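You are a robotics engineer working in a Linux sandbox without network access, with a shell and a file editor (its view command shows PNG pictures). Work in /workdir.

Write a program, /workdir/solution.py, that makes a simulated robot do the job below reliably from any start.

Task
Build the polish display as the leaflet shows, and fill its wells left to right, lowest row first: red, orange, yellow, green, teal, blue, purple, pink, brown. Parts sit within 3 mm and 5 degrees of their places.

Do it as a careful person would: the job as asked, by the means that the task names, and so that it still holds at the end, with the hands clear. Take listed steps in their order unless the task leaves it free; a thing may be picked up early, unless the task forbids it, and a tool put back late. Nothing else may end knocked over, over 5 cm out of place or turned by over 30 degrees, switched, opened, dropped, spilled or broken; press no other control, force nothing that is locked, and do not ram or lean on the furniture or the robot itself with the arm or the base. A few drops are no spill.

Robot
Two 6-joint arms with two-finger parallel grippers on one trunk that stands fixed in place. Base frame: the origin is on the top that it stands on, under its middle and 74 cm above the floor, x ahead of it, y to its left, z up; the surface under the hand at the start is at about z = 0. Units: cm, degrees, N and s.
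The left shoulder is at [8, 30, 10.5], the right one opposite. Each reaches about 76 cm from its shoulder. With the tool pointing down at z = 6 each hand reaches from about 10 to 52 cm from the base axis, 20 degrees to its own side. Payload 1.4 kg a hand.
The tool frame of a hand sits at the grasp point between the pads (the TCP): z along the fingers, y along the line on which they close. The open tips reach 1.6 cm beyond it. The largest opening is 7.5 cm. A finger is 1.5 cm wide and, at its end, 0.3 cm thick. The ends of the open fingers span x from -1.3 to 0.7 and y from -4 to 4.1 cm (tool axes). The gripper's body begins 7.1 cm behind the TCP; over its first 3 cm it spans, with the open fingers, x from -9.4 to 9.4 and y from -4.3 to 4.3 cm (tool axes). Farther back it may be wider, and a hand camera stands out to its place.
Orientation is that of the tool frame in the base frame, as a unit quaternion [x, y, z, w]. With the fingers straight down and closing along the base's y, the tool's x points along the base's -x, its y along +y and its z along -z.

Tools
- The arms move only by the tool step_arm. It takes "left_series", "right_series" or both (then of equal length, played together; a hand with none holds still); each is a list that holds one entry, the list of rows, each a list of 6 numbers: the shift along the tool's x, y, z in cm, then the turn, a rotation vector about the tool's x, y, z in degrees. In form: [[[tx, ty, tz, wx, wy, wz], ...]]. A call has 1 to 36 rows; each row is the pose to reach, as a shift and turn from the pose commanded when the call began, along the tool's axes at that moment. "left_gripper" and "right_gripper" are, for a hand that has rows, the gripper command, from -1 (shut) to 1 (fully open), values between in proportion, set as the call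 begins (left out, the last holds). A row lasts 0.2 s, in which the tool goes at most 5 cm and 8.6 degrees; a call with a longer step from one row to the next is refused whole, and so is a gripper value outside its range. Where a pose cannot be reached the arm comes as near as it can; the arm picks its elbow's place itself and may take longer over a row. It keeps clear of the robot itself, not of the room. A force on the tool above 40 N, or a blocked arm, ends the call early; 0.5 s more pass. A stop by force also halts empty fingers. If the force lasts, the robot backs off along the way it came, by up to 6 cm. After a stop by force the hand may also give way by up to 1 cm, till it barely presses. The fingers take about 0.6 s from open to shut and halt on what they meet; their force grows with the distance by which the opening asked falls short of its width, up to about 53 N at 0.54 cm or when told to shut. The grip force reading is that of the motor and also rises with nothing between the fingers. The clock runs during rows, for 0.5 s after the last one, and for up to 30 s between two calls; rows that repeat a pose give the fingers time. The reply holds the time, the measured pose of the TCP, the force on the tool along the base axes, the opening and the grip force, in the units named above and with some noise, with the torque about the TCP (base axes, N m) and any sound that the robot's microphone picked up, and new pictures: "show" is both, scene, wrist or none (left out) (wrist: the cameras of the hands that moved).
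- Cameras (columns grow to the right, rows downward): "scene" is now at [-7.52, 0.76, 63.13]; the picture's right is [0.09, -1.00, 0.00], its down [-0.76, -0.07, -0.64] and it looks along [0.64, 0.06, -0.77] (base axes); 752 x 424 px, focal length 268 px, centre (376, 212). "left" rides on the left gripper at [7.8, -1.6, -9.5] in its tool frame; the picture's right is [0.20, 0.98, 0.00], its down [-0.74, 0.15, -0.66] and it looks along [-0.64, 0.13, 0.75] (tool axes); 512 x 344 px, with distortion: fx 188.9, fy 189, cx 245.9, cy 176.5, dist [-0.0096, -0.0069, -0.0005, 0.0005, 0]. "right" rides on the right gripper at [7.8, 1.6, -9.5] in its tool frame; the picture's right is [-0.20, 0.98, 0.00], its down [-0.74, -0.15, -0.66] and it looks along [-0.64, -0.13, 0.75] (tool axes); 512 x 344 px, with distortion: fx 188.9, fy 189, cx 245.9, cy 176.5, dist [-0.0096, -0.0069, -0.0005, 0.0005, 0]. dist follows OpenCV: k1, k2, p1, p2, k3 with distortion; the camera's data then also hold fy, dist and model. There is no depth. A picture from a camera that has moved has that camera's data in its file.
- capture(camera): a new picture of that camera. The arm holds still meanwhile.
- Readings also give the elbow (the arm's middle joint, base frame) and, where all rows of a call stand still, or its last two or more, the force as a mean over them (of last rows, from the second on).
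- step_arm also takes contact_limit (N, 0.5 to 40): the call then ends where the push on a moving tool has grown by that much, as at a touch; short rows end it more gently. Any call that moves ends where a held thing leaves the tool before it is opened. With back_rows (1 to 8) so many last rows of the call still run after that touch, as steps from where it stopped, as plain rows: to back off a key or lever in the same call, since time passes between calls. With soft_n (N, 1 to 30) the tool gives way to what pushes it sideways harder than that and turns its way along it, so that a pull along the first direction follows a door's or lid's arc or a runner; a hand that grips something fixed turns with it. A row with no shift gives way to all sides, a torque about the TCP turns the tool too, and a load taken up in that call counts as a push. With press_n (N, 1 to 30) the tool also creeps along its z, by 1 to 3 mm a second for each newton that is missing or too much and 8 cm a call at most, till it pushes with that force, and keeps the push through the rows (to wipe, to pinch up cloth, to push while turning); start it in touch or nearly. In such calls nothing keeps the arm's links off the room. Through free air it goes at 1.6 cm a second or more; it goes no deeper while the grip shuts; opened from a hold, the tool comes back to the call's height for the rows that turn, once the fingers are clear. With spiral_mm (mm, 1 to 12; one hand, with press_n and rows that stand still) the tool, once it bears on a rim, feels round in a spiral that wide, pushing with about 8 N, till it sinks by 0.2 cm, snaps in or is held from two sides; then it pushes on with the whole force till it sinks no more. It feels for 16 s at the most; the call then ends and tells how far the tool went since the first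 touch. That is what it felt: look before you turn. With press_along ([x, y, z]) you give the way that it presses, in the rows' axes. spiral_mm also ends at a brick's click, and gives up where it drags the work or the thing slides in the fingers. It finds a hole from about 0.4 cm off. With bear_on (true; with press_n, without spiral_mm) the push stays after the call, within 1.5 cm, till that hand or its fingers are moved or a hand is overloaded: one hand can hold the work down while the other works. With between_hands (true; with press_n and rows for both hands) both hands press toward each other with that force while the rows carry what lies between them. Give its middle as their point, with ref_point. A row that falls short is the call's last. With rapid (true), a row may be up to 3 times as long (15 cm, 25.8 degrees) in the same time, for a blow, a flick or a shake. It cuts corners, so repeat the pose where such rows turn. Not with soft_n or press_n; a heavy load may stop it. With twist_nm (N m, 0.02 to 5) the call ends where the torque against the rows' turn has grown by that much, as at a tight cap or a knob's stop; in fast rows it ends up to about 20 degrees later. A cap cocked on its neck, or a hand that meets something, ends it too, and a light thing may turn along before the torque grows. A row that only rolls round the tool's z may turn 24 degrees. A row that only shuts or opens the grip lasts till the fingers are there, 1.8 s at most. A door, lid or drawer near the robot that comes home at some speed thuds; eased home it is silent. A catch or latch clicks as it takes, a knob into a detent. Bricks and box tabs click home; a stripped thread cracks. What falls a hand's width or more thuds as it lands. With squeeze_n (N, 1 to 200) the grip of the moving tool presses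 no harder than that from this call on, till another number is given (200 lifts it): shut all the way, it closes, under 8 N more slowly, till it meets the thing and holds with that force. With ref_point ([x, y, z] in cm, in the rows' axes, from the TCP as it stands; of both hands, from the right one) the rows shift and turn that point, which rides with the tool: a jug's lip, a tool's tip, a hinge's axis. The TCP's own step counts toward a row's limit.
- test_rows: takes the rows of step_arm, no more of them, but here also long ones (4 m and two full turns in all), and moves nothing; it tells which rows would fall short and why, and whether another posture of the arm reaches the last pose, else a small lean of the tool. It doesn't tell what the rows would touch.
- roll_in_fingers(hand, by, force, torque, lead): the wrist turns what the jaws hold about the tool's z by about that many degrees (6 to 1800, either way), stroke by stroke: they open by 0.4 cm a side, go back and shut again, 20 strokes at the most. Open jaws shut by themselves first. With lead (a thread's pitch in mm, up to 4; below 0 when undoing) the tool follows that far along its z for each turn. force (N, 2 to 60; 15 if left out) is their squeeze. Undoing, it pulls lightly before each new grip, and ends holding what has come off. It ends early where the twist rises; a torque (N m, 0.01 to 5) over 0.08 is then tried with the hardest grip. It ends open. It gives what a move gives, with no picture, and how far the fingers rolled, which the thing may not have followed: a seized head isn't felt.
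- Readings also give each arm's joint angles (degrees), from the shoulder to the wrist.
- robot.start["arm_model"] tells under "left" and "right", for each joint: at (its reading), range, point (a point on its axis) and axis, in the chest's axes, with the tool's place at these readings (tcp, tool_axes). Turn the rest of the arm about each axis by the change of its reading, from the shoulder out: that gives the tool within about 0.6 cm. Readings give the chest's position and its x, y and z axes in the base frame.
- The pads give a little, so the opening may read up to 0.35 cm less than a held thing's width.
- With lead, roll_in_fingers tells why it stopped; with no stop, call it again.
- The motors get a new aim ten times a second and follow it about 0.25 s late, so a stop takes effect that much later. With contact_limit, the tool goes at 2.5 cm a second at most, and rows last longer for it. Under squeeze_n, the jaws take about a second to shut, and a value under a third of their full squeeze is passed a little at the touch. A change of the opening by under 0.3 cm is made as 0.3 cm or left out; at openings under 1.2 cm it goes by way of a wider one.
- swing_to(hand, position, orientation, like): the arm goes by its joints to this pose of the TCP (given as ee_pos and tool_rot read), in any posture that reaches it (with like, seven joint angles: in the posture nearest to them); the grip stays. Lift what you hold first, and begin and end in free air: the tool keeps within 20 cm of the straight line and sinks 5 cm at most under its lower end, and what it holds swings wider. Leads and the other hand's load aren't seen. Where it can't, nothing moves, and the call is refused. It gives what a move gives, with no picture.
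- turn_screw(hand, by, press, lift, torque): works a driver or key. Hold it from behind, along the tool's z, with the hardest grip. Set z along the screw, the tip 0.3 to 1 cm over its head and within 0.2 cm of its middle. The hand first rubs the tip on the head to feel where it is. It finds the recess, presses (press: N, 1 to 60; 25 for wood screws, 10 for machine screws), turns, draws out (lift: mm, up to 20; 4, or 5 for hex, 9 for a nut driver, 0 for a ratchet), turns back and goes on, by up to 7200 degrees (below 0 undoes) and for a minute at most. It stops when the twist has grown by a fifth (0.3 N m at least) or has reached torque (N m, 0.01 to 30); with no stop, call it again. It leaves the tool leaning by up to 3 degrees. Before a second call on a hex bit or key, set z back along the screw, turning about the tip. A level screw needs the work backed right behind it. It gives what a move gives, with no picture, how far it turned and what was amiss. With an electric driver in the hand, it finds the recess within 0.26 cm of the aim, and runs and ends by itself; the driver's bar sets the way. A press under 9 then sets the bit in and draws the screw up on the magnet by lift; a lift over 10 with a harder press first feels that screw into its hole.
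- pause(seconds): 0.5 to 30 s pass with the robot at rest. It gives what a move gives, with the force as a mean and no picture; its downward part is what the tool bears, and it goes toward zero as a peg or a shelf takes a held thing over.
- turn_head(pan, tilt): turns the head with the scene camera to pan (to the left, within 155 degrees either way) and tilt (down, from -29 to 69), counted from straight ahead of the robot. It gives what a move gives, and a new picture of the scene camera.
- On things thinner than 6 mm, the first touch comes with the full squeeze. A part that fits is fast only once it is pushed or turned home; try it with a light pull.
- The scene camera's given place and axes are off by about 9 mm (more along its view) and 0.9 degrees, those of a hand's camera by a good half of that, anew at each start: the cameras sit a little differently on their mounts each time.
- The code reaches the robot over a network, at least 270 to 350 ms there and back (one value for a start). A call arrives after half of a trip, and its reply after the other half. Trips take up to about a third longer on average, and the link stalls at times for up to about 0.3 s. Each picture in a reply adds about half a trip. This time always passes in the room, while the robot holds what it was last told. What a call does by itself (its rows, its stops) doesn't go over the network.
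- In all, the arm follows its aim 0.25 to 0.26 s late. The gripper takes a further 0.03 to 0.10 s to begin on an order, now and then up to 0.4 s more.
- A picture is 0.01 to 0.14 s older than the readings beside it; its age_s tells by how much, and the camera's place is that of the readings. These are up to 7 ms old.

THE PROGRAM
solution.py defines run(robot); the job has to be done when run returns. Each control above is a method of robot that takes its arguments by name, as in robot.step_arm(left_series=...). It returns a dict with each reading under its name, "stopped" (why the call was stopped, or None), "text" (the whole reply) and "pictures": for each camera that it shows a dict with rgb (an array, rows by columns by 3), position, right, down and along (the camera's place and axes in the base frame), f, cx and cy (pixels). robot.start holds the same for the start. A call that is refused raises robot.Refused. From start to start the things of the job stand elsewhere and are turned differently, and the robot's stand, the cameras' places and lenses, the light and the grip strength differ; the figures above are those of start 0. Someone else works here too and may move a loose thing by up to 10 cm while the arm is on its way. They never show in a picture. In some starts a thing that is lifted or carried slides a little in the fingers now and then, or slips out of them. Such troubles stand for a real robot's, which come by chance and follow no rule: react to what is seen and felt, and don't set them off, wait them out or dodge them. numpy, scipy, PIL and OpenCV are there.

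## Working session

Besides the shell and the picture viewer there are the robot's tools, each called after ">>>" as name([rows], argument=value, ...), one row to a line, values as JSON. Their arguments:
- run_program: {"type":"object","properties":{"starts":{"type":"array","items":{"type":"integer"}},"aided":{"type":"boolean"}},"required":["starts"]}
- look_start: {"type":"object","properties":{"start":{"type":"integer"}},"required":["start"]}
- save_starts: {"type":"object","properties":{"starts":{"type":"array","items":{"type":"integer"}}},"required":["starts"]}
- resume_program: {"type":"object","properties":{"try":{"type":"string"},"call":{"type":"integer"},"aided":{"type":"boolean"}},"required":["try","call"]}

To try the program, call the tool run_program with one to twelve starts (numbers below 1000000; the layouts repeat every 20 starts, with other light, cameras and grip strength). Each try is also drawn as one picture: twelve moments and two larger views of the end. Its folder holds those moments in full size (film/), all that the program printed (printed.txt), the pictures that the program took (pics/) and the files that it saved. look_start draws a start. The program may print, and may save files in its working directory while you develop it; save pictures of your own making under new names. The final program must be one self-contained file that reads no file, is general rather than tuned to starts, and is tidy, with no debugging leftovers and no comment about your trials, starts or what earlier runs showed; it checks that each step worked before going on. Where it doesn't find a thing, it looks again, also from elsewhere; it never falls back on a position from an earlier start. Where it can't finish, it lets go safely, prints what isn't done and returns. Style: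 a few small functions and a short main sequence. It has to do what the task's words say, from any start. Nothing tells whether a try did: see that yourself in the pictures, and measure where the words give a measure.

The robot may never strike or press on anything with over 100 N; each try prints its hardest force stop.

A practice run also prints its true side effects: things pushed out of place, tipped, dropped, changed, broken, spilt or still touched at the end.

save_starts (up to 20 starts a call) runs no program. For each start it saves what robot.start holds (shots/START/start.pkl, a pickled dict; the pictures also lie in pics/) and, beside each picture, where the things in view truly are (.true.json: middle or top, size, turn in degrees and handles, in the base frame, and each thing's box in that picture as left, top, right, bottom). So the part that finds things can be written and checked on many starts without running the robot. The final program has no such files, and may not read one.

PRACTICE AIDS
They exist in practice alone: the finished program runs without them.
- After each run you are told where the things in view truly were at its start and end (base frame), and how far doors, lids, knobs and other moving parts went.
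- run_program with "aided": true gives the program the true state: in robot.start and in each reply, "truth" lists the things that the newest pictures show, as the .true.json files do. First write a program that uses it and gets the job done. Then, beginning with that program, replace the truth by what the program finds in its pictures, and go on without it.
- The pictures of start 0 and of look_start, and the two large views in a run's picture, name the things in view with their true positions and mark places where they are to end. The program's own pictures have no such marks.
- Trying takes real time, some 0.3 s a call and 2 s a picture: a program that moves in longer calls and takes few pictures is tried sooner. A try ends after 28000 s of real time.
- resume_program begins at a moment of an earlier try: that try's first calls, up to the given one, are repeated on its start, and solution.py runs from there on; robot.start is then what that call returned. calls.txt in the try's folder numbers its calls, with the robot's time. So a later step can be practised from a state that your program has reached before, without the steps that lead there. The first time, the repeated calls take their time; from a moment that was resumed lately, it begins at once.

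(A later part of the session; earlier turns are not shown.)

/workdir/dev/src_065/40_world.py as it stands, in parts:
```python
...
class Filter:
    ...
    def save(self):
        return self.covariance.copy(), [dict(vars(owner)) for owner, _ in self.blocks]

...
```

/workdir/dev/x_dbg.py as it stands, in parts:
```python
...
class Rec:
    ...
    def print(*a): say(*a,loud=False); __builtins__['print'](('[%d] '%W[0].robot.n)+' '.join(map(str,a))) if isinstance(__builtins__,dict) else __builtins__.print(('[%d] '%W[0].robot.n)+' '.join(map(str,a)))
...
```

>>> run_program(starts=[1000,1001,1002,1003])

```text
start 1000: the program ran to its end; ended at 1486 s after 507 calls; force stops 0; side effects: none; picture: runs/065_start1000/film.png
truly, at the start (base frame, cm): marble display foot middle [34.3, 9.0, 0.9], turned -90.0 degrees; stepped side panel middle [30.6, 47.5, 11.0], turned -94.0 degrees; stepped side panel middle [30.3, 42.1, 11.0], turned -94.0 degrees; white display shelf middle [29.3, 27.0, 1.6], turned -4.0 degrees; square red gel bottle middle [37.3, -24.2, 4.0], turned -90.0 degrees; square orange gel bottle middle [30.6, -31.0, 4.0], turned -173.0 degrees; square yellow gel bottle middle [49.8, -25.0, 4.0], turned 151.0 degrees; white display shelf middle [37.3, -10.0, 1.6], turned 0.0 degrees; square green gel bottle middle [39.4, -30.3, 4.0], turned -123.0 degrees; square teal gel bottle middle [16.5, -13.1, 3.2], turned -173.0 degrees; square blue gel bottle middle [42.5, -24.2, 4.0], turned -90.0 degrees; white display shelf middle [39.1, -17.8, 1.6], turned 2.0 degrees; square purple gel bottle middle [53.3, -38.4, 1.3], turned -118.0 degrees; square pink gel bottle middle [32.1, -24.2, 4.0], turned -90.0 degrees; square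 brown gel bottle middle [24.7, -20.2, 4.0], turned 47.0 degrees; gold front rail middle [29.7, 32.5, 1.7], turned -4.0 degrees
truly, at the end (base frame, cm): marble display foot middle [34.3, 9.0, 0.9], turned -90.0 degrees; stepped side panel middle [34.3, 0.2, 10.6], turned -90.0 degrees; stepped side panel middle [34.3, 17.8, 10.6], turned -90.0 degrees; white display shelf middle [39.5, 9.0, 11.8], turned -90.0 degrees; square red gel bottle middle [29.5, 14.2, 7.8], turned 0.0 degrees; square orange gel bottle middle [29.4, 9.0, 7.8], turned -91.0 degrees; square yellow gel bottle middle [29.4, 3.8, 7.8], turned -91.0 degrees; white display shelf middle [34.4, 9.0, 8.3], turned 90.0 degrees; square green gel bottle middle [34.5, 14.2, 11.3], turned 0.0 degrees; square teal gel bottle middle [34.4, 9.0, 11.3], turned -88.0 degrees; square blue gel bottle middle [34.4, 3.8, 11.3], turned 90.0 degrees; white display shelf middle [29.4, 9.0, 4.8], turned 90.0 degrees; square purple gel bottle middle [39.5, 14.2, 14.8], turned 90.0 degrees; square pink gel bottle middle [39.5, 9.0, 14.8], turned 0.0 degrees; square brown gel bottle middle [39.5, 3.8, 14.8], turned 91.0 degrees; gold front rail middle [25.9, 9.0, 3.5], turned -90.0 degrees
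Trying again: the blue bottle is not in the fingers as expected.
The display is built and filled.

start 1001: the program ran to its end; ended at 1489 s after 496 calls; force stops 0; side effects: none; picture: runs/065_start1001/film.png
truly, at the start (base frame, cm): marble display foot middle [37.9, 15.2, 0.9], turned -85.0 degrees; stepped side panel middle [36.7, 54.0, 11.0], turned -90.0 degrees; stepped side panel middle [36.6, 48.6, 11.0], turned -90.0 degrees; white display shelf middle [36.5, 33.4, 1.6], turned 0.0 degrees; square red gel bottle middle [55.1, -26.2, 1.3], turned 85.0 degrees; square orange gel bottle middle [32.1, -25.4, 4.0], turned -90.0 degrees; square yellow gel bottle middle [47.7, -19.2, 4.0], turned -90.0 degrees; white display shelf middle [36.4, -2.0, 1.6], turned 173.0 degrees; square green gel bottle middle [47.9, -32.3, 1.3], turned -159.0 degrees; square teal gel bottle middle [19.5, -11.0, 3.2], turned 6.0 degrees; square blue gel bottle middle [42.5, -19.2, 4.0], turned -90.0 degrees; white display shelf middle [37.3, -12.2, 1.6], turned 0.0 degrees; square purple gel bottle middle [37.3, -25.4, 4.0], turned -90.0 degrees; square pink gel bottle middle [32.1, -19.2, 4.0], turned -90.0 degrees; square brown gel bottle middle [14.3, -15.8, 3.2], turned -112.0 degrees; gold front rail middle [36.5, 39.0, 1.7], turned 0.0 degrees
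truly, at the end (base frame, cm): marble display foot middle [37.9, 15.2, 0.9], turned -85.0 degrees; stepped side panel middle [38.7, 6.5, 10.6], turned -85.0 degrees; stepped side panel middle [37.1, 24.0, 10.6], turned -85.0 degrees; white display shelf middle [43.0, 15.7, 11.8], turned -85.0 degrees; square red gel bottle middle [32.6, 20.0, 7.8], turned -175.0 degrees; square orange gel bottle middle [33.0, 14.8, 7.8], turned 6.0 degrees; square yellow gel bottle middle [33.5, 9.6, 7.8], turned 7.0 degrees; white display shelf middle [38.0, 15.2, 8.3], turned 95.0 degrees; square green gel bottle middle [37.5, 20.4, 11.3], turned -84.0 degrees; square teal gel bottle middle [38.0, 15.2, 11.3], turned 97.0 degrees; square blue gel bottle middle [38.5, 10.0, 11.3], turned 6.0 degrees; white display shelf middle [33.0, 14.8, 4.8], turned 95.0 degrees; square purple gel bottle middle [42.5, 20.9, 14.8], turned 6.0 degrees; square pink gel bottle middle [43.0, 15.7, 14.8], turned 6.0 degrees; square brown gel bottle middle [43.5, 10.5, 14.8], turned 5.0 degrees; gold front rail middle [29.5, 14.4, 3.5], turned -85.0 degrees
Trying again: the blue bottle slid in the fingers.
The display is built and filled.

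start 1002: the program ran to its end; ended at 1515 s after 503 calls; force stops 0; side effects: none; picture: runs/065_start1002/film.png
truly, at the start (base frame, cm): marble display foot middle [38.4, 5.7, 0.9], turned -88.0 degrees; stepped side panel middle [37.3, 44.0, 11.0], turned -90.0 degrees; stepped side panel middle [37.3, 38.6, 11.0], turned -90.0 degrees; white display shelf middle [39.4, 21.3, 1.6], turned 179.0 degrees; square red gel bottle middle [54.9, -40.5, 1.3], turned 143.0 degrees; square orange gel bottle middle [32.1, -35.4, 4.0], turned -90.0 degrees; square yellow gel bottle middle [50.0, -27.7, 4.0], turned -92.0 degrees; white display shelf middle [37.3, -15.0, 1.6], turned 0.0 degrees; square green gel bottle middle [42.5, -35.4, 4.0], turned -90.0 degrees; square teal gel bottle middle [18.1, -17.2, 3.2], turned -27.0 degrees; square blue gel bottle middle [42.5, -29.2, 4.0], turned -90.0 degrees; white display shelf middle [37.3, -22.2, 1.6], turned 0.0 degrees; square purple gel bottle middle [37.3, -35.4, 4.0], turned -90.0 degrees; square pink gel bottle middle [32.1, -29.2, 4.0], turned -90.0 degrees; square brown gel bottle middle [25.8, -41.0, 3.2], turned 58.0 degrees; gold front rail middle [37.3, 29.0, 1.7], turned 0.0 degrees
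truly, at the end (base frame, cm): marble display foot middle [38.4, 5.7, 0.9], turned -88.0 degrees; stepped side panel middle [38.7, -3.1, 10.6], turned -88.0 degrees; stepped side panel middle [38.1, 14.5, 10.6], turned -88.0 degrees; white display shelf middle [43.5, 5.9, 11.8], turned 92.0 degrees; square red gel bottle middle [33.4, 10.7, 7.8], turned 92.0 degrees; square orange gel bottle middle [33.5, 5.6, 7.8], turned 2.0 degrees; square yellow gel bottle middle [33.7, 0.4, 7.8], turned -88.0 degrees; white display shelf middle [38.5, 5.7, 8.3], turned 92.0 degrees; square green gel bottle middle [38.3, 10.9, 11.3], turned 3.0 degrees; square teal gel bottle middle [38.6, 5.7, 11.3], turned 92.0 degrees; square blue gel bottle middle [38.7, 0.6, 11.3], turned -88.0 degrees; white display shelf middle [33.5, 5.6, 4.8], turned 92.0 degrees; square purple gel bottle middle [43.3, 11.1, 14.8], turned 2.0 degrees; square pink gel bottle middle [43.5, 5.9, 14.8], turned -88.0 degrees; square brown gel bottle middle [43.7, 0.7, 14.8], turned 92.0 degrees; gold front rail middle [30.0, 5.4, 3.5], turned -88.0 degrees
Trying again: the side panel did not go in.
Trying again: the side panel is stuck.
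The display is built and filled.

start 1003: the program ran to its end; ended at 1566 s after 535 calls; force stops 0; side effects: none; picture: runs/065_start1003/film.png
truly, at the start (base frame, cm): marble display foot middle [38.8, 16.1, 0.9], turned -96.0 degrees; stepped side panel middle [34.9, 54.0, 11.0], turned -91.0 degrees; stepped side panel middle [34.8, 48.6, 11.0], turned -91.0 degrees; white display shelf middle [34.6, 33.4, 1.6], turned -1.0 degrees; square red gel bottle middle [35.9, -15.2, 4.0], turned -86.0 degrees; square orange gel bottle middle [31.1, -21.7, 4.0], turned -86.0 degrees; square yellow gel bottle middle [51.7, -14.0, 3.2], turned 88.0 degrees; white display shelf middle [35.0, -1.0, 1.6], turned 4.0 degrees; square green gel bottle middle [45.0, -21.7, 4.0], turned 162.0 degrees; square teal gel bottle middle [24.8, -24.8, 4.0], turned -23.0 degrees; square blue gel bottle middle [41.1, -14.9, 4.0], turned -86.0 degrees; white display shelf middle [35.5, -8.2, 1.6], turned 4.0 degrees; square purple gel bottle middle [34.3, -28.4, 1.3], turned -14.0 degrees; square pink gel bottle middle [30.7, -15.5, 4.0], turned -86.0 degrees; square brown gel bottle middle [12.8, -9.8, 3.2], turned -11.0 degrees; gold front rail middle [34.7, 39.0, 1.7], turned -1.0 degrees
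truly, at the end (base frame, cm): marble display foot middle [38.8, 16.1, 0.9], turned -96.0 degrees; stepped side panel middle [37.9, 7.3, 10.6], turned -96.0 degrees; stepped side panel middle [39.7, 24.8, 10.6], turned -96.0 degrees; white display shelf middle [43.9, 15.5, 11.8], turned -96.0 degrees; square red gel bottle middle [34.5, 21.7, 7.8], turned 174.0 degrees; square orange gel bottle middle [34.0, 16.6, 7.8], turned -5.0 degrees; square yellow gel bottle middle [33.4, 11.4, 7.8], turned 174.0 degrees; white display shelf middle [38.9, 16.0, 8.3], turned -96.0 degrees; square green gel bottle middle [39.5, 21.2, 11.3], turned 85.0 degrees; square teal gel bottle middle [38.9, 16.0, 11.3], turned 84.0 degrees; square blue gel bottle middle [38.4, 10.9, 11.3], turned -6.0 degrees; white display shelf middle [33.9, 16.5, 4.8], turned 84.0 degrees; square purple gel bottle middle [44.5, 20.7, 14.8], turned -6.0 degrees; square pink gel bottle middle [44.0, 15.6, 14.8], turned -6.0 degrees; square brown gel bottle middle [43.4, 10.4, 14.8], turned 85.0 degrees; gold front rail middle [30.4, 16.9, 3.5], turned -96.0 degrees
Trying again: the red bottle slipped out of the fingers.
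Trying again: the red bottle slipped out of the fingers.
Trying again: that grip no longer fits the yellow bottle.
The display is built and filled.
```

```bash
cd /workdir; ls runs/065_start1000 runs/065_start1000/film; python3 -c "
from PIL import Image
print(Image.open('runs/065_start1000/film.png').size)"
```

```text
runs/065_start1000:
calls.txt
film
film.png
pics
printed.txt
solution.py

runs/065_start1000/film:
00_0s.png
01_77s.png
02_129s.png
03_196s.png
04_285s.png
05_396s.png
06_497s.png
07_686s.png
08_947s.png
09_1168s.png
10_1302s.png
11_1486s.png
(1280, 1000)
```

View /workdir/runs/065_start1000/film.png

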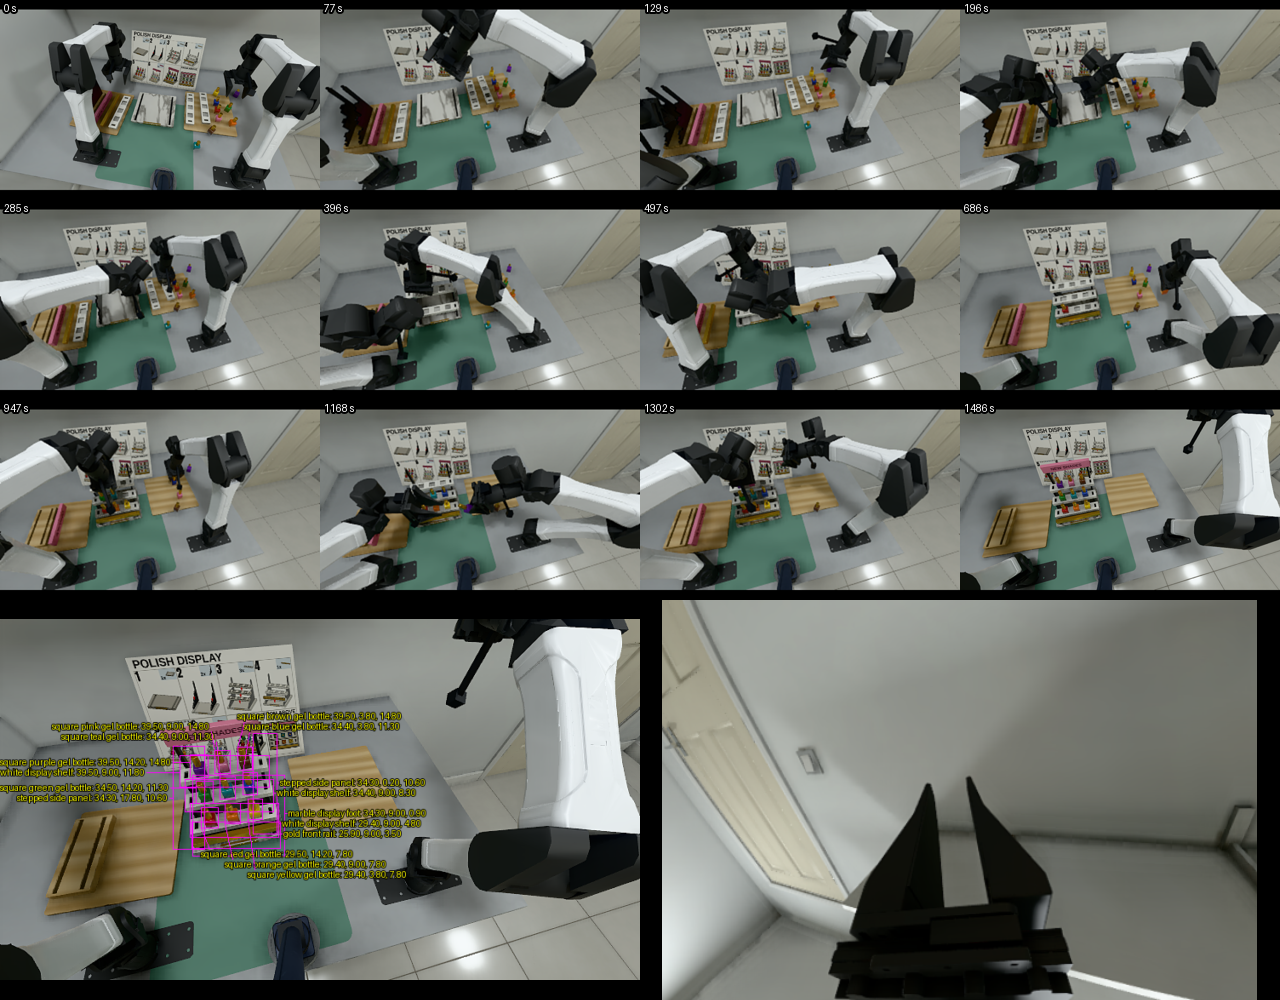

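```bash
cd /workdir; cat > dev/ends.py <<'EOF'
import sys,glob,numpy as np,cv2
from PIL import Image, ImageDraw
tiles=[]
for d in sys.argv[1:]:
    for run in sorted(glob.glob('runs/'+d+'*')):
        f=sorted(glob.glob(run+'/film/*'))[-1]
        im=Image.open(f).convert('RGB'); a=np.array(im); h=cv2.cvtColor(a,cv2.COLOR_RGB2HSV)
        m=((h[...,0]>158)&(h[...,0]<176)&(h[...,1]>70)&(h[...,2]>70)).astype(np.uint8)
        m=cv2.morphologyEx(m,cv2.MORPH_CLOSE,np.ones((5,5)))
        n,l,st,c=cv2.connectedComponentsWithStats(m)
        k=1+st[1:,4].argmax() if n>1 else 0
        x,y=c[k]
        t=im.crop((int(x-100),int(y-30),int(x+100),int(y+150))).resize((400,360),Image.LANCZOS)
        ImageDraw.Draw(t).text((3,3),run.split('/')[1],fill=(255,255,0)); tiles.append(t)
cols=min(4,len(tiles)); rows=(len(tiles)+cols-1)//cols
o=Image.new('RGB',(400*cols,360*rows))
for i,t in enumerate(tiles): o.paste(t,(400*(i%cols),360*(i//cols)))
o.save('pics/ends.png'); print(o.size)
EOF
python3 dev/ends.py 065_
```

```text
(1600, 360)
```

View /workdir/pics/ends.png

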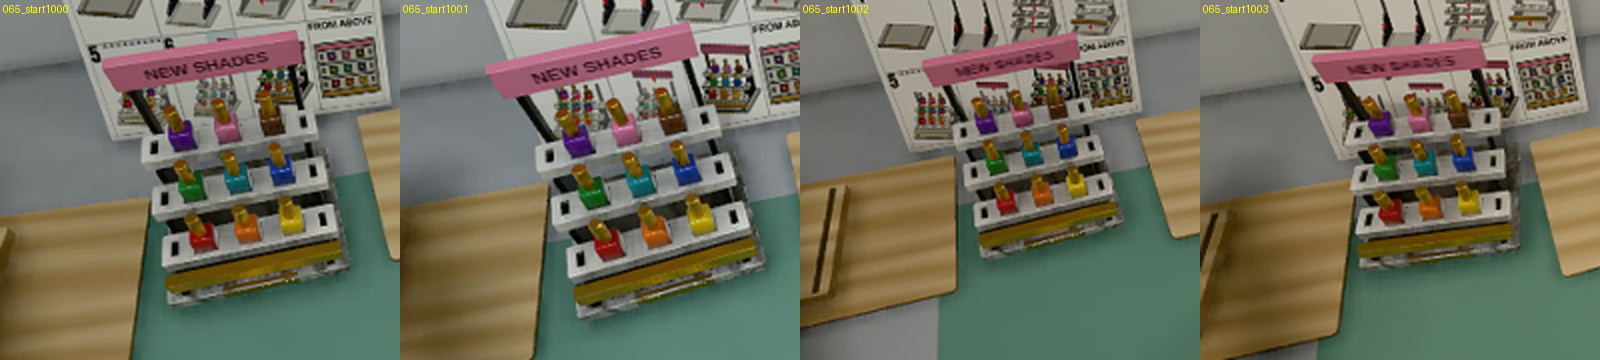

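>>> run_program(starts=[1004,1005,1006,1007])

```text
start 1004: the program ran to its end; ended at 1412 s after 498 calls; force stops 0; side effects: none; picture: runs/066_start1004/film.png
truly, at the start (base frame, cm): marble display foot middle [37.6, 4.8, 0.9], turned -92.0 degrees; stepped side panel middle [34.1, 43.4, 11.0], turned -93.0 degrees; stepped side panel middle [33.8, 38.0, 11.0], turned -93.0 degrees; white display shelf middle [33.0, 22.8, 1.6], turned -3.0 degrees; square red gel bottle middle [37.3, -29.2, 4.0], turned -90.0 degrees; square orange gel bottle middle [32.1, -35.4, 4.0], turned -90.0 degrees; square yellow gel bottle middle [47.7, -29.2, 4.0], turned -90.0 degrees; white display shelf middle [37.3, -15.0, 1.6], turned 0.0 degrees; square green gel bottle middle [42.5, -35.4, 4.0], turned -90.0 degrees; square teal gel bottle middle [20.9, -20.8, 3.2], turned -167.0 degrees; square blue gel bottle middle [42.5, -29.2, 4.0], turned -90.0 degrees; white display shelf middle [37.3, -22.2, 1.6], turned 0.0 degrees; square purple gel bottle middle [55.6, -32.6, 1.3], turned -170.0 degrees; square pink gel bottle middle [32.1, -29.2, 4.0], turned -90.0 degrees; gold front rail middle [33.3, 28.4, 1.7], turned -3.0 degrees; pink header sign middle [33.5, 33.0, 2.6], turned -3.0 degrees
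truly, at the end (base frame, cm): marble display foot middle [37.6, 4.8, 0.9], turned -92.0 degrees; stepped side panel middle [37.3, -4.0, 10.6], turned -92.0 degrees; stepped side panel middle [38.0, 13.6, 10.6], turned -92.0 degrees; white display shelf middle [42.7, 4.5, 11.8], turned -92.0 degrees; square red gel bottle middle [33.0, 10.1, 7.8], turned -3.0 degrees; square orange gel bottle middle [32.8, 5.0, 7.8], turned -2.0 degrees; square yellow gel bottle middle [32.5, -0.2, 7.8], turned -1.0 degrees; white display shelf middle [37.7, 4.7, 8.3], turned 88.0 degrees; square green gel bottle middle [37.9, 9.9, 11.3], turned -2.0 degrees; square teal gel bottle middle [37.8, 4.7, 11.3], turned -92.0 degrees; square blue gel bottle middle [37.6, -0.4, 11.3], turned -92.0 degrees; white display shelf middle [32.7, 4.9, 4.8], turned 88.0 degrees; square purple gel bottle middle [42.9, 9.7, 14.8], turned 88.0 degrees; square pink gel bottle middle [42.7, 4.5, 14.8], turned -2.0 degrees; square brown gel bottle middle [42.5, -0.6, 14.8], turned 178.0 degrees; gold front rail middle [29.2, 5.1, 3.5], turned -92.0 degrees
Trying again: the brown bottle did not go in.
Trying again: the brown bottle did not go in.
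Trying again: the brown bottle did not go in.
The display is built and filled.

start 1005: the program ran to its end; ended at 1394 s after 484 calls; force stops 0; side effects: none; picture: runs/066_start1005/film.png
truly, at the start (base frame, cm): marble display foot middle [35.3, 1.4, 0.9], turned -88.0 degrees; stepped side panel middle [35.7, 45.6, 11.0], turned -87.0 degrees; stepped side panel middle [35.9, 40.2, 11.0], turned -87.0 degrees; white display shelf middle [28.9, 25.6, 1.6], turned -178.0 degrees; square red gel bottle middle [36.9, -29.4, 4.0], turned -87.0 degrees; square orange gel bottle middle [32.0, -35.8, 4.0], turned -87.0 degrees; square yellow gel bottle middle [54.8, -29.5, 1.3], turned -97.0 degrees; white display shelf middle [36.3, -15.2, 1.6], turned 3.0 degrees; square green gel bottle middle [47.7, -42.7, 1.3], turned 178.0 degrees; square teal gel bottle middle [15.9, -20.3, 3.2], turned 164.0 degrees; square blue gel bottle middle [44.7, -29.9, 4.0], turned -103.0 degrees; white display shelf middle [36.6, -22.4, 1.6], turned 3.0 degrees; square purple gel bottle middle [37.2, -35.6, 4.0], turned -87.0 degrees; square pink gel bottle middle [31.7, -29.6, 4.0], turned -87.0 degrees; square brown gel bottle middle [17.9, -33.1, 3.2], turned -118.0 degrees; gold front rail middle [36.4, 30.6, 1.7], turned 3.0 degrees
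truly, at the end (base frame, cm): marble display foot middle [35.3, 1.4, 0.9], turned -88.0 degrees; stepped side panel middle [35.6, -7.4, 10.6], turned -88.0 degrees; stepped side panel middle [35.0, 10.2, 10.6], turned -88.0 degrees; white display shelf middle [40.4, 1.6, 11.8], turned 92.0 degrees; square red gel bottle middle [30.2, 6.4, 7.8], turned 2.0 degrees; square orange gel bottle middle [30.4, 1.2, 7.8], turned 2.0 degrees; square yellow gel bottle middle [30.6, -4.0, 7.8], turned -88.0 degrees; white display shelf middle [35.4, 1.4, 8.3], turned 92.0 degrees; square green gel bottle middle [35.2, 6.5, 11.3], turned 2.0 degrees; square teal gel bottle middle [35.4, 1.4, 11.3], turned -87.0 degrees; square blue gel bottle middle [35.6, -3.8, 11.3], turned -88.0 degrees; white display shelf middle [30.4, 1.2, 4.8], turned 92.0 degrees; square purple gel bottle middle [40.2, 6.7, 14.8], turned 2.0 degrees; square pink gel bottle middle [40.4, 1.5, 14.8], turned 3.0 degrees; square brown gel bottle middle [40.6, -3.7, 14.8], turned 3.0 degrees; gold front rail middle [26.9, 1.1, 3.5], turned -88.0 degrees
The display is built and filled.

start 1006: the program ran to its end; ended at 1499 s after 507 calls; force stops 0; side effects: none; picture: runs/066_start1006/film.png
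truly, at the start (base frame, cm): marble display foot middle [31.2, 10.0, 0.9], turned -89.0 degrees; stepped side panel middle [27.3, 48.6, 11.0], turned -84.0 degrees; stepped side panel middle [27.9, 43.2, 11.0], turned -84.0 degrees; white display shelf middle [29.4, 28.1, 1.6], turned 6.0 degrees; square red gel bottle middle [30.5, -24.2, 4.0], turned -89.0 degrees; square orange gel bottle middle [25.4, -30.5, 4.0], turned -89.0 degrees; square yellow gel bottle middle [48.4, -17.7, 1.3], turned 39.0 degrees; white display shelf middle [29.0, -9.2, 1.6], turned -169.0 degrees; square green gel bottle middle [46.7, -33.5, 3.2], turned 37.0 degrees; square teal gel bottle middle [17.9, -16.8, 4.0], turned 8.0 degrees; square blue gel bottle middle [38.8, -30.1, 4.0], turned 58.0 degrees; white display shelf middle [30.4, -17.2, 1.6], turned 1.0 degrees; square purple gel bottle middle [30.6, -30.4, 4.0], turned -89.0 degrees; square pink gel bottle middle [25.3, -24.3, 4.0], turned -89.0 degrees; gold front rail middle [38.9, 34.5, 1.7], turned 0.0 degrees; pink header sign middle [28.4, 38.3, 2.6], turned 6.0 degrees
truly, at the end (base frame, cm): marble display foot middle [31.2, 10.0, 0.9], turned -89.0 degrees; stepped side panel middle [31.3, 1.2, 10.6], turned -89.0 degrees; stepped side panel middle [31.0, 18.8, 10.6], turned -89.0 degrees; white display shelf middle [36.3, 10.1, 11.8], turned -89.0 degrees; square red gel bottle middle [26.2, 15.1, 7.8], turned 1.0 degrees; square orange gel bottle middle [26.3, 9.9, 7.8], turned 1.0 degrees; square yellow gel bottle middle [26.3, 4.7, 7.8], turned -179.0 degrees; white display shelf middle [31.3, 10.0, 8.3], turned -89.0 degrees; square green gel bottle middle [31.2, 15.2, 11.3], turned 90.0 degrees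; square teal gel bottle middle [31.3, 10.0, 11.3], turned 92.0 degrees; square blue gel bottle middle [31.3, 4.8, 11.3], turned -179.0 degrees; white display shelf middle [26.3, 9.9, 4.8], turned 91.0 degrees; square purple gel bottle middle [36.2, 15.3, 14.8], turned 1.0 degrees; square pink gel bottle middle [36.3, 10.1, 14.8], turned 1.0 degrees; square brown gel bottle middle [36.3, 4.9, 14.8], turned 1.0 degrees; gold front rail middle [22.7, 9.8, 3.5], turned -89.0 degrees
The display is built and filled.

start 1007: the program ran to its end; ended at 1454 s after 487 calls; force stops 0; side effects: none; picture: runs/066_start1007/film.png
truly, at the start (base frame, cm): marble display foot middle [35.5, 14.3, 0.9], turned -90.0 degrees; stepped side panel middle [34.0, 53.3, 11.0], turned -91.0 degrees; stepped side panel middle [33.9, 47.9, 11.0], turned -91.0 degrees; white display shelf middle [33.5, 32.7, 1.6], turned -1.0 degrees; square red gel bottle middle [37.3, -19.2, 4.0], turned -90.0 degrees; square orange gel bottle middle [32.1, -25.4, 4.0], turned -90.0 degrees; square yellow gel bottle middle [55.2, -28.9, 1.2], turned -89.0 degrees; white display shelf middle [36.3, -3.9, 1.6], turned -167.0 degrees; square green gel bottle middle [43.8, -26.9, 4.0], turned 70.0 degrees; square teal gel bottle middle [16.8, -14.2, 3.2], turned -61.0 degrees; square blue gel bottle middle [42.5, -19.2, 4.0], turned -90.0 degrees; white display shelf middle [37.3, -12.2, 1.6], turned 0.0 degrees; square purple gel bottle middle [37.3, -25.4, 4.0], turned -90.0 degrees; square pink gel bottle middle [32.1, -19.2, 4.0], turned -90.0 degrees; square brown gel bottle middle [9.2, -16.8, 3.2], turned 40.0 degrees; gold front rail middle [36.0, 37.6, 1.7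], turned 175.0 degrees
truly, at the end (base frame, cm): marble display foot middle [35.5, 14.3, 0.9], turned -90.0 degrees; stepped side panel middle [35.5, 5.5, 10.6], turned -90.0 degrees; stepped side panel middle [35.6, 23.1, 10.6], turned -90.0 degrees; white display shelf middle [40.7, 14.2, 11.8], turned -90.0 degrees; square red gel bottle middle [30.7, 19.5, 7.8], turned -1.0 degrees; square orange gel bottle middle [30.7, 14.3, 7.8], turned 0.0 degrees; square yellow gel bottle middle [30.6, 9.1, 7.8], turned -90.0 degrees; white display shelf middle [35.6, 14.3, 8.3], turned -91.0 degrees; square green gel bottle middle [35.6, 19.5, 11.3], turned 89.0 degrees; square teal gel bottle middle [35.6, 14.3, 11.3], turned -1.0 degrees; square blue gel bottle middle [35.6, 9.1, 11.3], turned 0.0 degrees; white display shelf middle [30.6, 14.3, 4.8], turned 90.0 degrees; square purple gel bottle middle [40.7, 19.4, 14.8], turned 0.0 degrees; square pink gel bottle middle [40.7, 14.2, 14.8], turned -1.0 degrees; square brown gel bottle middle [40.6, 9.0, 14.8], turned 179.0 degrees; gold front rail middle [27.1, 14.3, 3.5], turned 90.0 degrees
Trying again: the brown bottle is not where it was.
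The display is built and filled.
```

```bash
cd /workdir; cmp solution.py runs/065_start1000/solution.py && cmp solution.py runs/066_start1004/solution.py && echo same; python3 dev/ends.py 066_
```

```text
same
(1600, 360)
```

View /workdir/pics/ends.png

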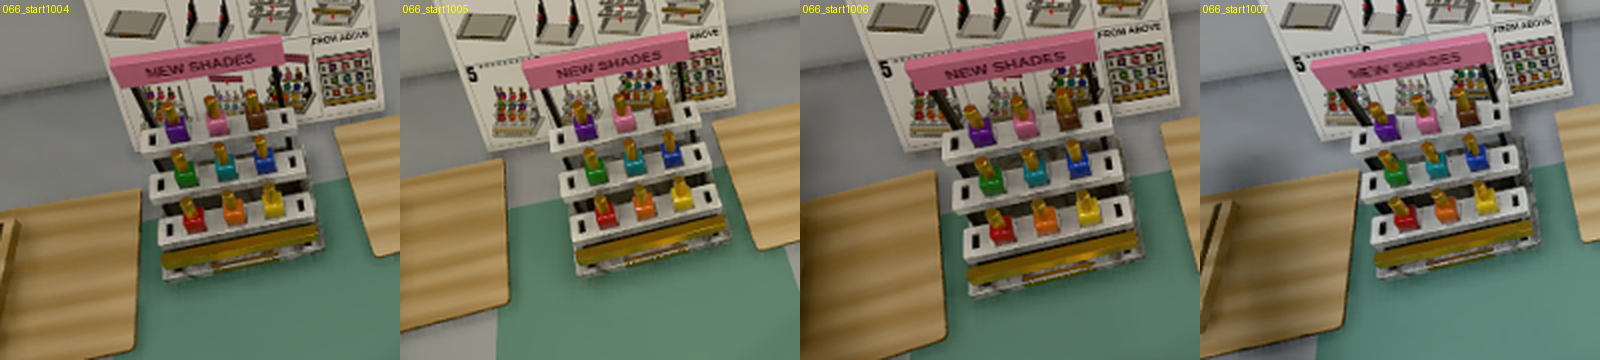

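>>> run_program(starts=[1008,1009,1010,1011])

```text
start 1008: the program ran to its end; ended at 1437 s after 477 calls; force stops 0; side effects: none; picture: runs/067_start1008/film.png
truly, at the start (base frame, cm): marble display foot middle [32.5, 12.2, 0.9], turned -90.0 degrees; stepped side panel middle [29.9, 49.5, 11.0], turned -86.0 degrees; stepped side panel middle [30.3, 44.1, 11.0], turned -86.0 degrees; white display shelf middle [31.3, 28.9, 1.6], turned 4.0 degrees; square red gel bottle middle [50.5, -17.1, 1.3], turned -166.0 degrees; square orange gel bottle middle [36.1, -36.5, 1.3], turned 131.0 degrees; square yellow gel bottle middle [42.7, -24.2, 4.0], turned -90.0 degrees; white display shelf middle [34.6, -8.3, 1.6], turned -6.0 degrees; square green gel bottle middle [37.5, -30.4, 4.0], turned -90.0 degrees; square teal gel bottle middle [24.9, -40.1, 3.2], turned -55.0 degrees; square blue gel bottle middle [37.5, -24.2, 4.0], turned -90.0 degrees; white display shelf middle [32.3, -17.2, 1.6], turned 0.0 degrees; square purple gel bottle middle [50.8, -30.9, 1.3], turned 175.0 degrees; square pink gel bottle middle [29.9, -24.2, 4.0], turned -179.0 degrees; square brown gel bottle middle [12.7, -15.0, 3.2], turned 57.0 degrees; gold front rail middle [30.9, 34.5, 1.7], turned 4.0 degrees
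truly, at the end (base frame, cm): marble display foot middle [32.5, 12.2, 0.9], turned -90.0 degrees; stepped side panel middle [32.5, 3.4, 10.6], turned -90.0 degrees; stepped side panel middle [32.4, 21.0, 10.6], turned -90.0 degrees; white display shelf middle [37.6, 12.2, 11.8], turned -90.0 degrees; square red gel bottle middle [27.6, 17.4, 7.8], turned 91.0 degrees; square orange gel bottle middle [27.6, 12.2, 7.8], turned 180.0 degrees; square yellow gel bottle middle [27.6, 7.0, 7.8], turned 2.0 degrees; white display shelf middle [32.6, 12.2, 8.3], turned 90.0 degrees; square green gel bottle middle [32.6, 17.4, 11.3], turned 0.0 degrees; square teal gel bottle middle [32.6, 12.2, 11.3], turned 89.0 degrees; square blue gel bottle middle [32.6, 7.0, 11.3], turned 1.0 degrees; white display shelf middle [27.6, 12.2, 4.8], turned 90.0 degrees; square purple gel bottle middle [37.6, 17.4, 14.8], turned 91.0 degrees; square pink gel bottle middle [37.6, 12.2, 14.8], turned -89.0 degrees; square brown gel bottle middle [37.7, 7.0, 14.8], turned 180.0 degrees; gold front rail middle [24.1, 12.2, 3.5], turned -90.0 degrees
Trying again: that grip no longer fits the brown bottle.
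The display is built and filled.

start 1009: the program ran to its end; ended at 1448 s after 505 calls; force stops 0; side effects: none; picture: runs/067_start1009/film.png
truly, at the start (base frame, cm): marble display foot middle [37.5, 15.7, 0.9], turned -90.0 degrees; stepped side panel middle [33.7, 53.1, 11.0], turned -86.0 degrees; stepped side panel middle [34.1, 47.7, 11.0], turned -86.0 degrees; white display shelf middle [35.2, 32.6, 1.6], turned 4.0 degrees; square red gel bottle middle [54.8, -11.4, 1.3], turned -75.0 degrees; square orange gel bottle middle [32.1, -25.4, 4.0], turned -90.0 degrees; square yellow gel bottle middle [48.9, -27.6, 4.0], turned 72.0 degrees; white display shelf middle [37.3, -5.0, 1.6], turned 0.0 degrees; square green gel bottle middle [42.5, -25.4, 4.0], turned -90.0 degrees; square teal gel bottle middle [12.9, -18.0, 3.2], turned 156.0 degrees; square blue gel bottle middle [42.5, -19.2, 4.0], turned -90.0 degrees; white display shelf middle [37.3, -12.2, 1.6], turned 0.0 degrees; square purple gel bottle middle [37.3, -25.4, 4.0], turned -90.0 degrees; square pink gel bottle middle [32.1, -19.2, 4.0], turned -90.0 degrees; square brown gel bottle middle [15.3, -11.3, 3.2], turned -85.0 degrees; gold front rail middle [34.8, 38.1, 1.7], turned 4.0 degrees
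truly, at the end (base frame, cm): marble display foot middle [37.5, 15.7, 0.9], turned -90.0 degrees; stepped side panel middle [37.5, 6.9, 10.6], turned -90.0 degrees; stepped side panel middle [37.6, 24.5, 10.6], turned -90.0 degrees; white display shelf middle [42.6, 15.6, 11.8], turned -90.0 degrees; square red gel bottle middle [32.7, 20.9, 7.8], turned 0.0 degrees; square orange gel bottle middle [32.6, 15.7, 7.8], turned 0.0 degrees; square yellow gel bottle middle [32.6, 10.5, 7.8], turned 180.0 degrees; white display shelf middle [37.6, 15.7, 8.3], turned 90.0 degrees; square green gel bottle middle [37.7, 20.9, 11.3], turned -90.0 degrees; square teal gel bottle middle [37.6, 15.7, 11.3], turned -90.0 degrees; square blue gel bottle middle [37.6, 10.5, 11.3], turned -1.0 degrees; white display shelf middle [32.6, 15.7, 4.8], turned 90.0 degrees; square purple gel bottle middle [42.7, 20.9, 14.8], turned 0.0 degrees; square pink gel bottle middle [42.7, 15.7, 14.8], turned -1.0 degrees; square brown gel bottle middle [42.6, 10.4, 14.8], turned 0.0 degrees; gold front rail middle [29.1, 15.7, 3.5], turned -90.0 degrees
Trying again: the rail did not go in.
Trying again: the rail did not go in.
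The display is built and filled.

start 1010: the program ran to its end; ended at 1487 s after 487 calls; force stops 0; side effects: none; picture: runs/067_start1010/film.png
truly, at the start (base frame, cm): marble display foot middle [37.9, 22.7, 0.9], turned -80.0 degrees; stepped side panel middle [36.7, 63.3, 11.0], turned -91.0 degrees; stepped side panel middle [36.7, 57.9, 11.0], turned -91.0 degrees; white display shelf middle [36.5, 42.7, 1.6], turned -1.0 degrees; square red gel bottle middle [41.5, -9.9, 4.0], turned -134.0 degrees; square orange gel bottle middle [32.1, -15.4, 4.0], turned -90.0 degrees; square yellow gel bottle middle [49.9, -22.8, 1.3], turned 12.0 degrees; white display shelf middle [37.3, 5.0, 1.6], turned 0.0 degrees; square green gel bottle middle [55.4, -11.2, 1.2], turned -45.0 degrees; square teal gel bottle middle [16.6, 0.2, 3.2], turned -148.0 degrees; square blue gel bottle middle [39.0, -17.6, 4.0], turned -106.0 degrees; white display shelf middle [37.3, -2.2, 1.6], turned 0.0 degrees; square purple gel bottle middle [44.3, -18.1, 4.0], turned 140.0 degrees; square pink gel bottle middle [32.1, -9.2, 4.0], turned -90.0 degrees; square brown gel bottle middle [7.1, -7.2, 3.2], turned 58.0 degrees; gold front rail middle [29.6, 47.8, 1.7], turned -5.0 degrees
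truly, at the end (base frame, cm): marble display foot middle [37.9, 22.7, 0.9], turned -80.0 degrees; stepped side panel middle [39.4, 14.0, 10.6], turned -80.0 degrees; stepped side panel middle [36.4, 31.3, 10.6], turned -80.0 degrees; white display shelf middle [43.0, 23.5, 11.8], turned -80.0 degrees; square red gel bottle middle [32.2, 26.9, 7.8], turned -79.0 degrees; square orange gel bottle middle [33.1, 21.8, 7.8], turned 9.0 degrees; square yellow gel bottle middle [34.0, 16.7, 7.8], turned 100.0 degrees; white display shelf middle [38.1, 22.7, 8.3], turned -80.0 degrees; square green gel bottle middle [37.2, 27.8, 11.3], turned -80.0 degrees; square teal gel bottle middle [38.1, 22.7, 11.3], turned -79.0 degrees; square blue gel bottle middle [39.0, 17.5, 11.3], turned -80.0 degrees; white display shelf middle [33.1, 21.8, 4.8], turned -80.0 degrees; square purple gel bottle middle [42.1, 28.6, 14.8], turned -169.0 degrees; square pink gel bottle middle [43.0, 23.5, 14.8], turned 9.0 degrees; square brown gel bottle middle [43.9, 18.4, 14.8], turned -170.0 degrees; gold front rail middle [29.6, 21.2, 3.5], turned -80.0 degrees
Trying again: the blue bottle did not go in.
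The display is built and filled.

start 1011: the program ran to its end; ended at 1354 s after 462 calls; force stops 0; side effects: none; picture: runs/067_start1011/film.png
truly, at the start (base frame, cm): marble display foot middle [36.6, 14.2, 0.9], turned -88.0 degrees; stepped side panel middle [37.3, 54.0, 11.0], turned -90.0 degrees; stepped side panel middle [37.3, 48.6, 11.0], turned -90.0 degrees; white display shelf middle [29.1, 32.6, 1.6], turned -13.0 degrees; square red gel bottle middle [35.9, -18.2, 4.0], turned -93.0 degrees; square orange gel bottle middle [30.3, -24.1, 4.0], turned -93.0 degrees; square yellow gel bottle middle [47.4, -29.3, 3.2], turned 90.0 degrees; white display shelf middle [36.8, -4.1, 1.6], turned -3.0 degrees; square green gel bottle middle [55.6, -13.9, 1.3], turned 93.0 degrees; square teal gel bottle middle [29.6, -31.1, 3.2], turned 27.0 degrees; square blue gel bottle middle [46.2, -22.6, 4.0], turned -164.0 degrees; white display shelf middle [36.3, -11.2, 1.6], turned -3.0 degrees; square purple gel bottle middle [35.5, -24.4, 4.0], turned -93.0 degrees; square pink gel bottle middle [30.2, -16.7, 4.0], turned -160.0 degrees; square brown gel bottle middle [18.2, -13.9, 3.2], turned -163.0 degrees; gold front rail middle [37.3, 39.0, 1.7], turned 0.0 degrees
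truly, at the end (base frame, cm): marble display foot middle [36.6, 14.2, 0.9], turned -88.0 degrees; stepped side panel middle [37.0, 5.4, 10.6], turned -88.0 degrees; stepped side panel middle [36.4, 23.0, 10.6], turned -88.0 degrees; white display shelf middle [41.8, 14.4, 11.8], turned -88.0 degrees; square red gel bottle middle [31.6, 19.2, 7.8], turned 2.0 degrees; square orange gel bottle middle [31.8, 14.0, 7.8], turned 2.0 degrees; square yellow gel bottle middle [32.0, 8.8, 7.8], turned -178.0 degrees; white display shelf middle [36.8, 14.2, 8.3], turned -88.0 degrees; square green gel bottle middle [36.6, 19.4, 11.3], turned -179.0 degrees; square teal gel bottle middle [36.7, 14.2, 11.3], turned 92.0 degrees; square blue gel bottle middle [37.0, 9.0, 11.3], turned -88.0 degrees; white display shelf middle [31.8, 14.0, 4.8], turned 92.0 degrees; square purple gel bottle middle [41.7, 19.5, 14.8], turned 2.0 degrees; square pink gel bottle middle [41.8, 14.3, 14.8], turned -88.0 degrees; square brown gel bottle middle [42.0, 9.1, 14.8], turned -87.0 degrees; gold front rail middle [28.3, 13.9, 3.5], turned -88.0 degrees
The display is built and filled.
```

```bash
cd /workdir; cmp solution.py runs/067_start1008/solution.py && echo same; python3 dev/ends.py 067_
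```

```text
same
(1600, 360)
```

View /workdir/pics/ends.png

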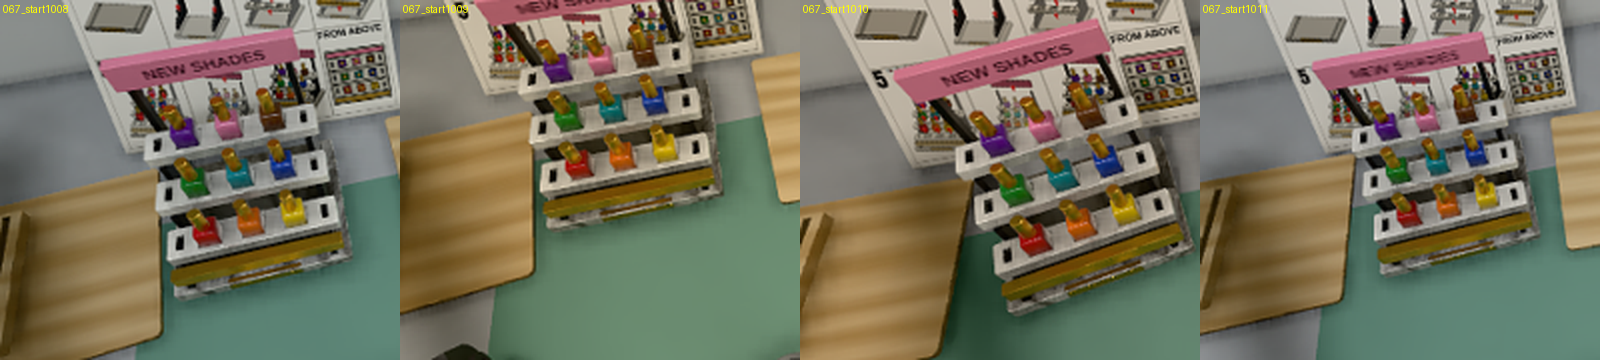

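```bash
cd /workdir; sed -i 's/k=1+st\[1:,4\].argmax()/k=1+st[1:,2].argmax()/; s/h\[...,1\]>70/h[...,1]>50/; s/h\[...,0\]<176/h[...,0]<180/' dev/ends.py; python3 dev/ends.py 067_start1009
```

```text
(400, 360)
```

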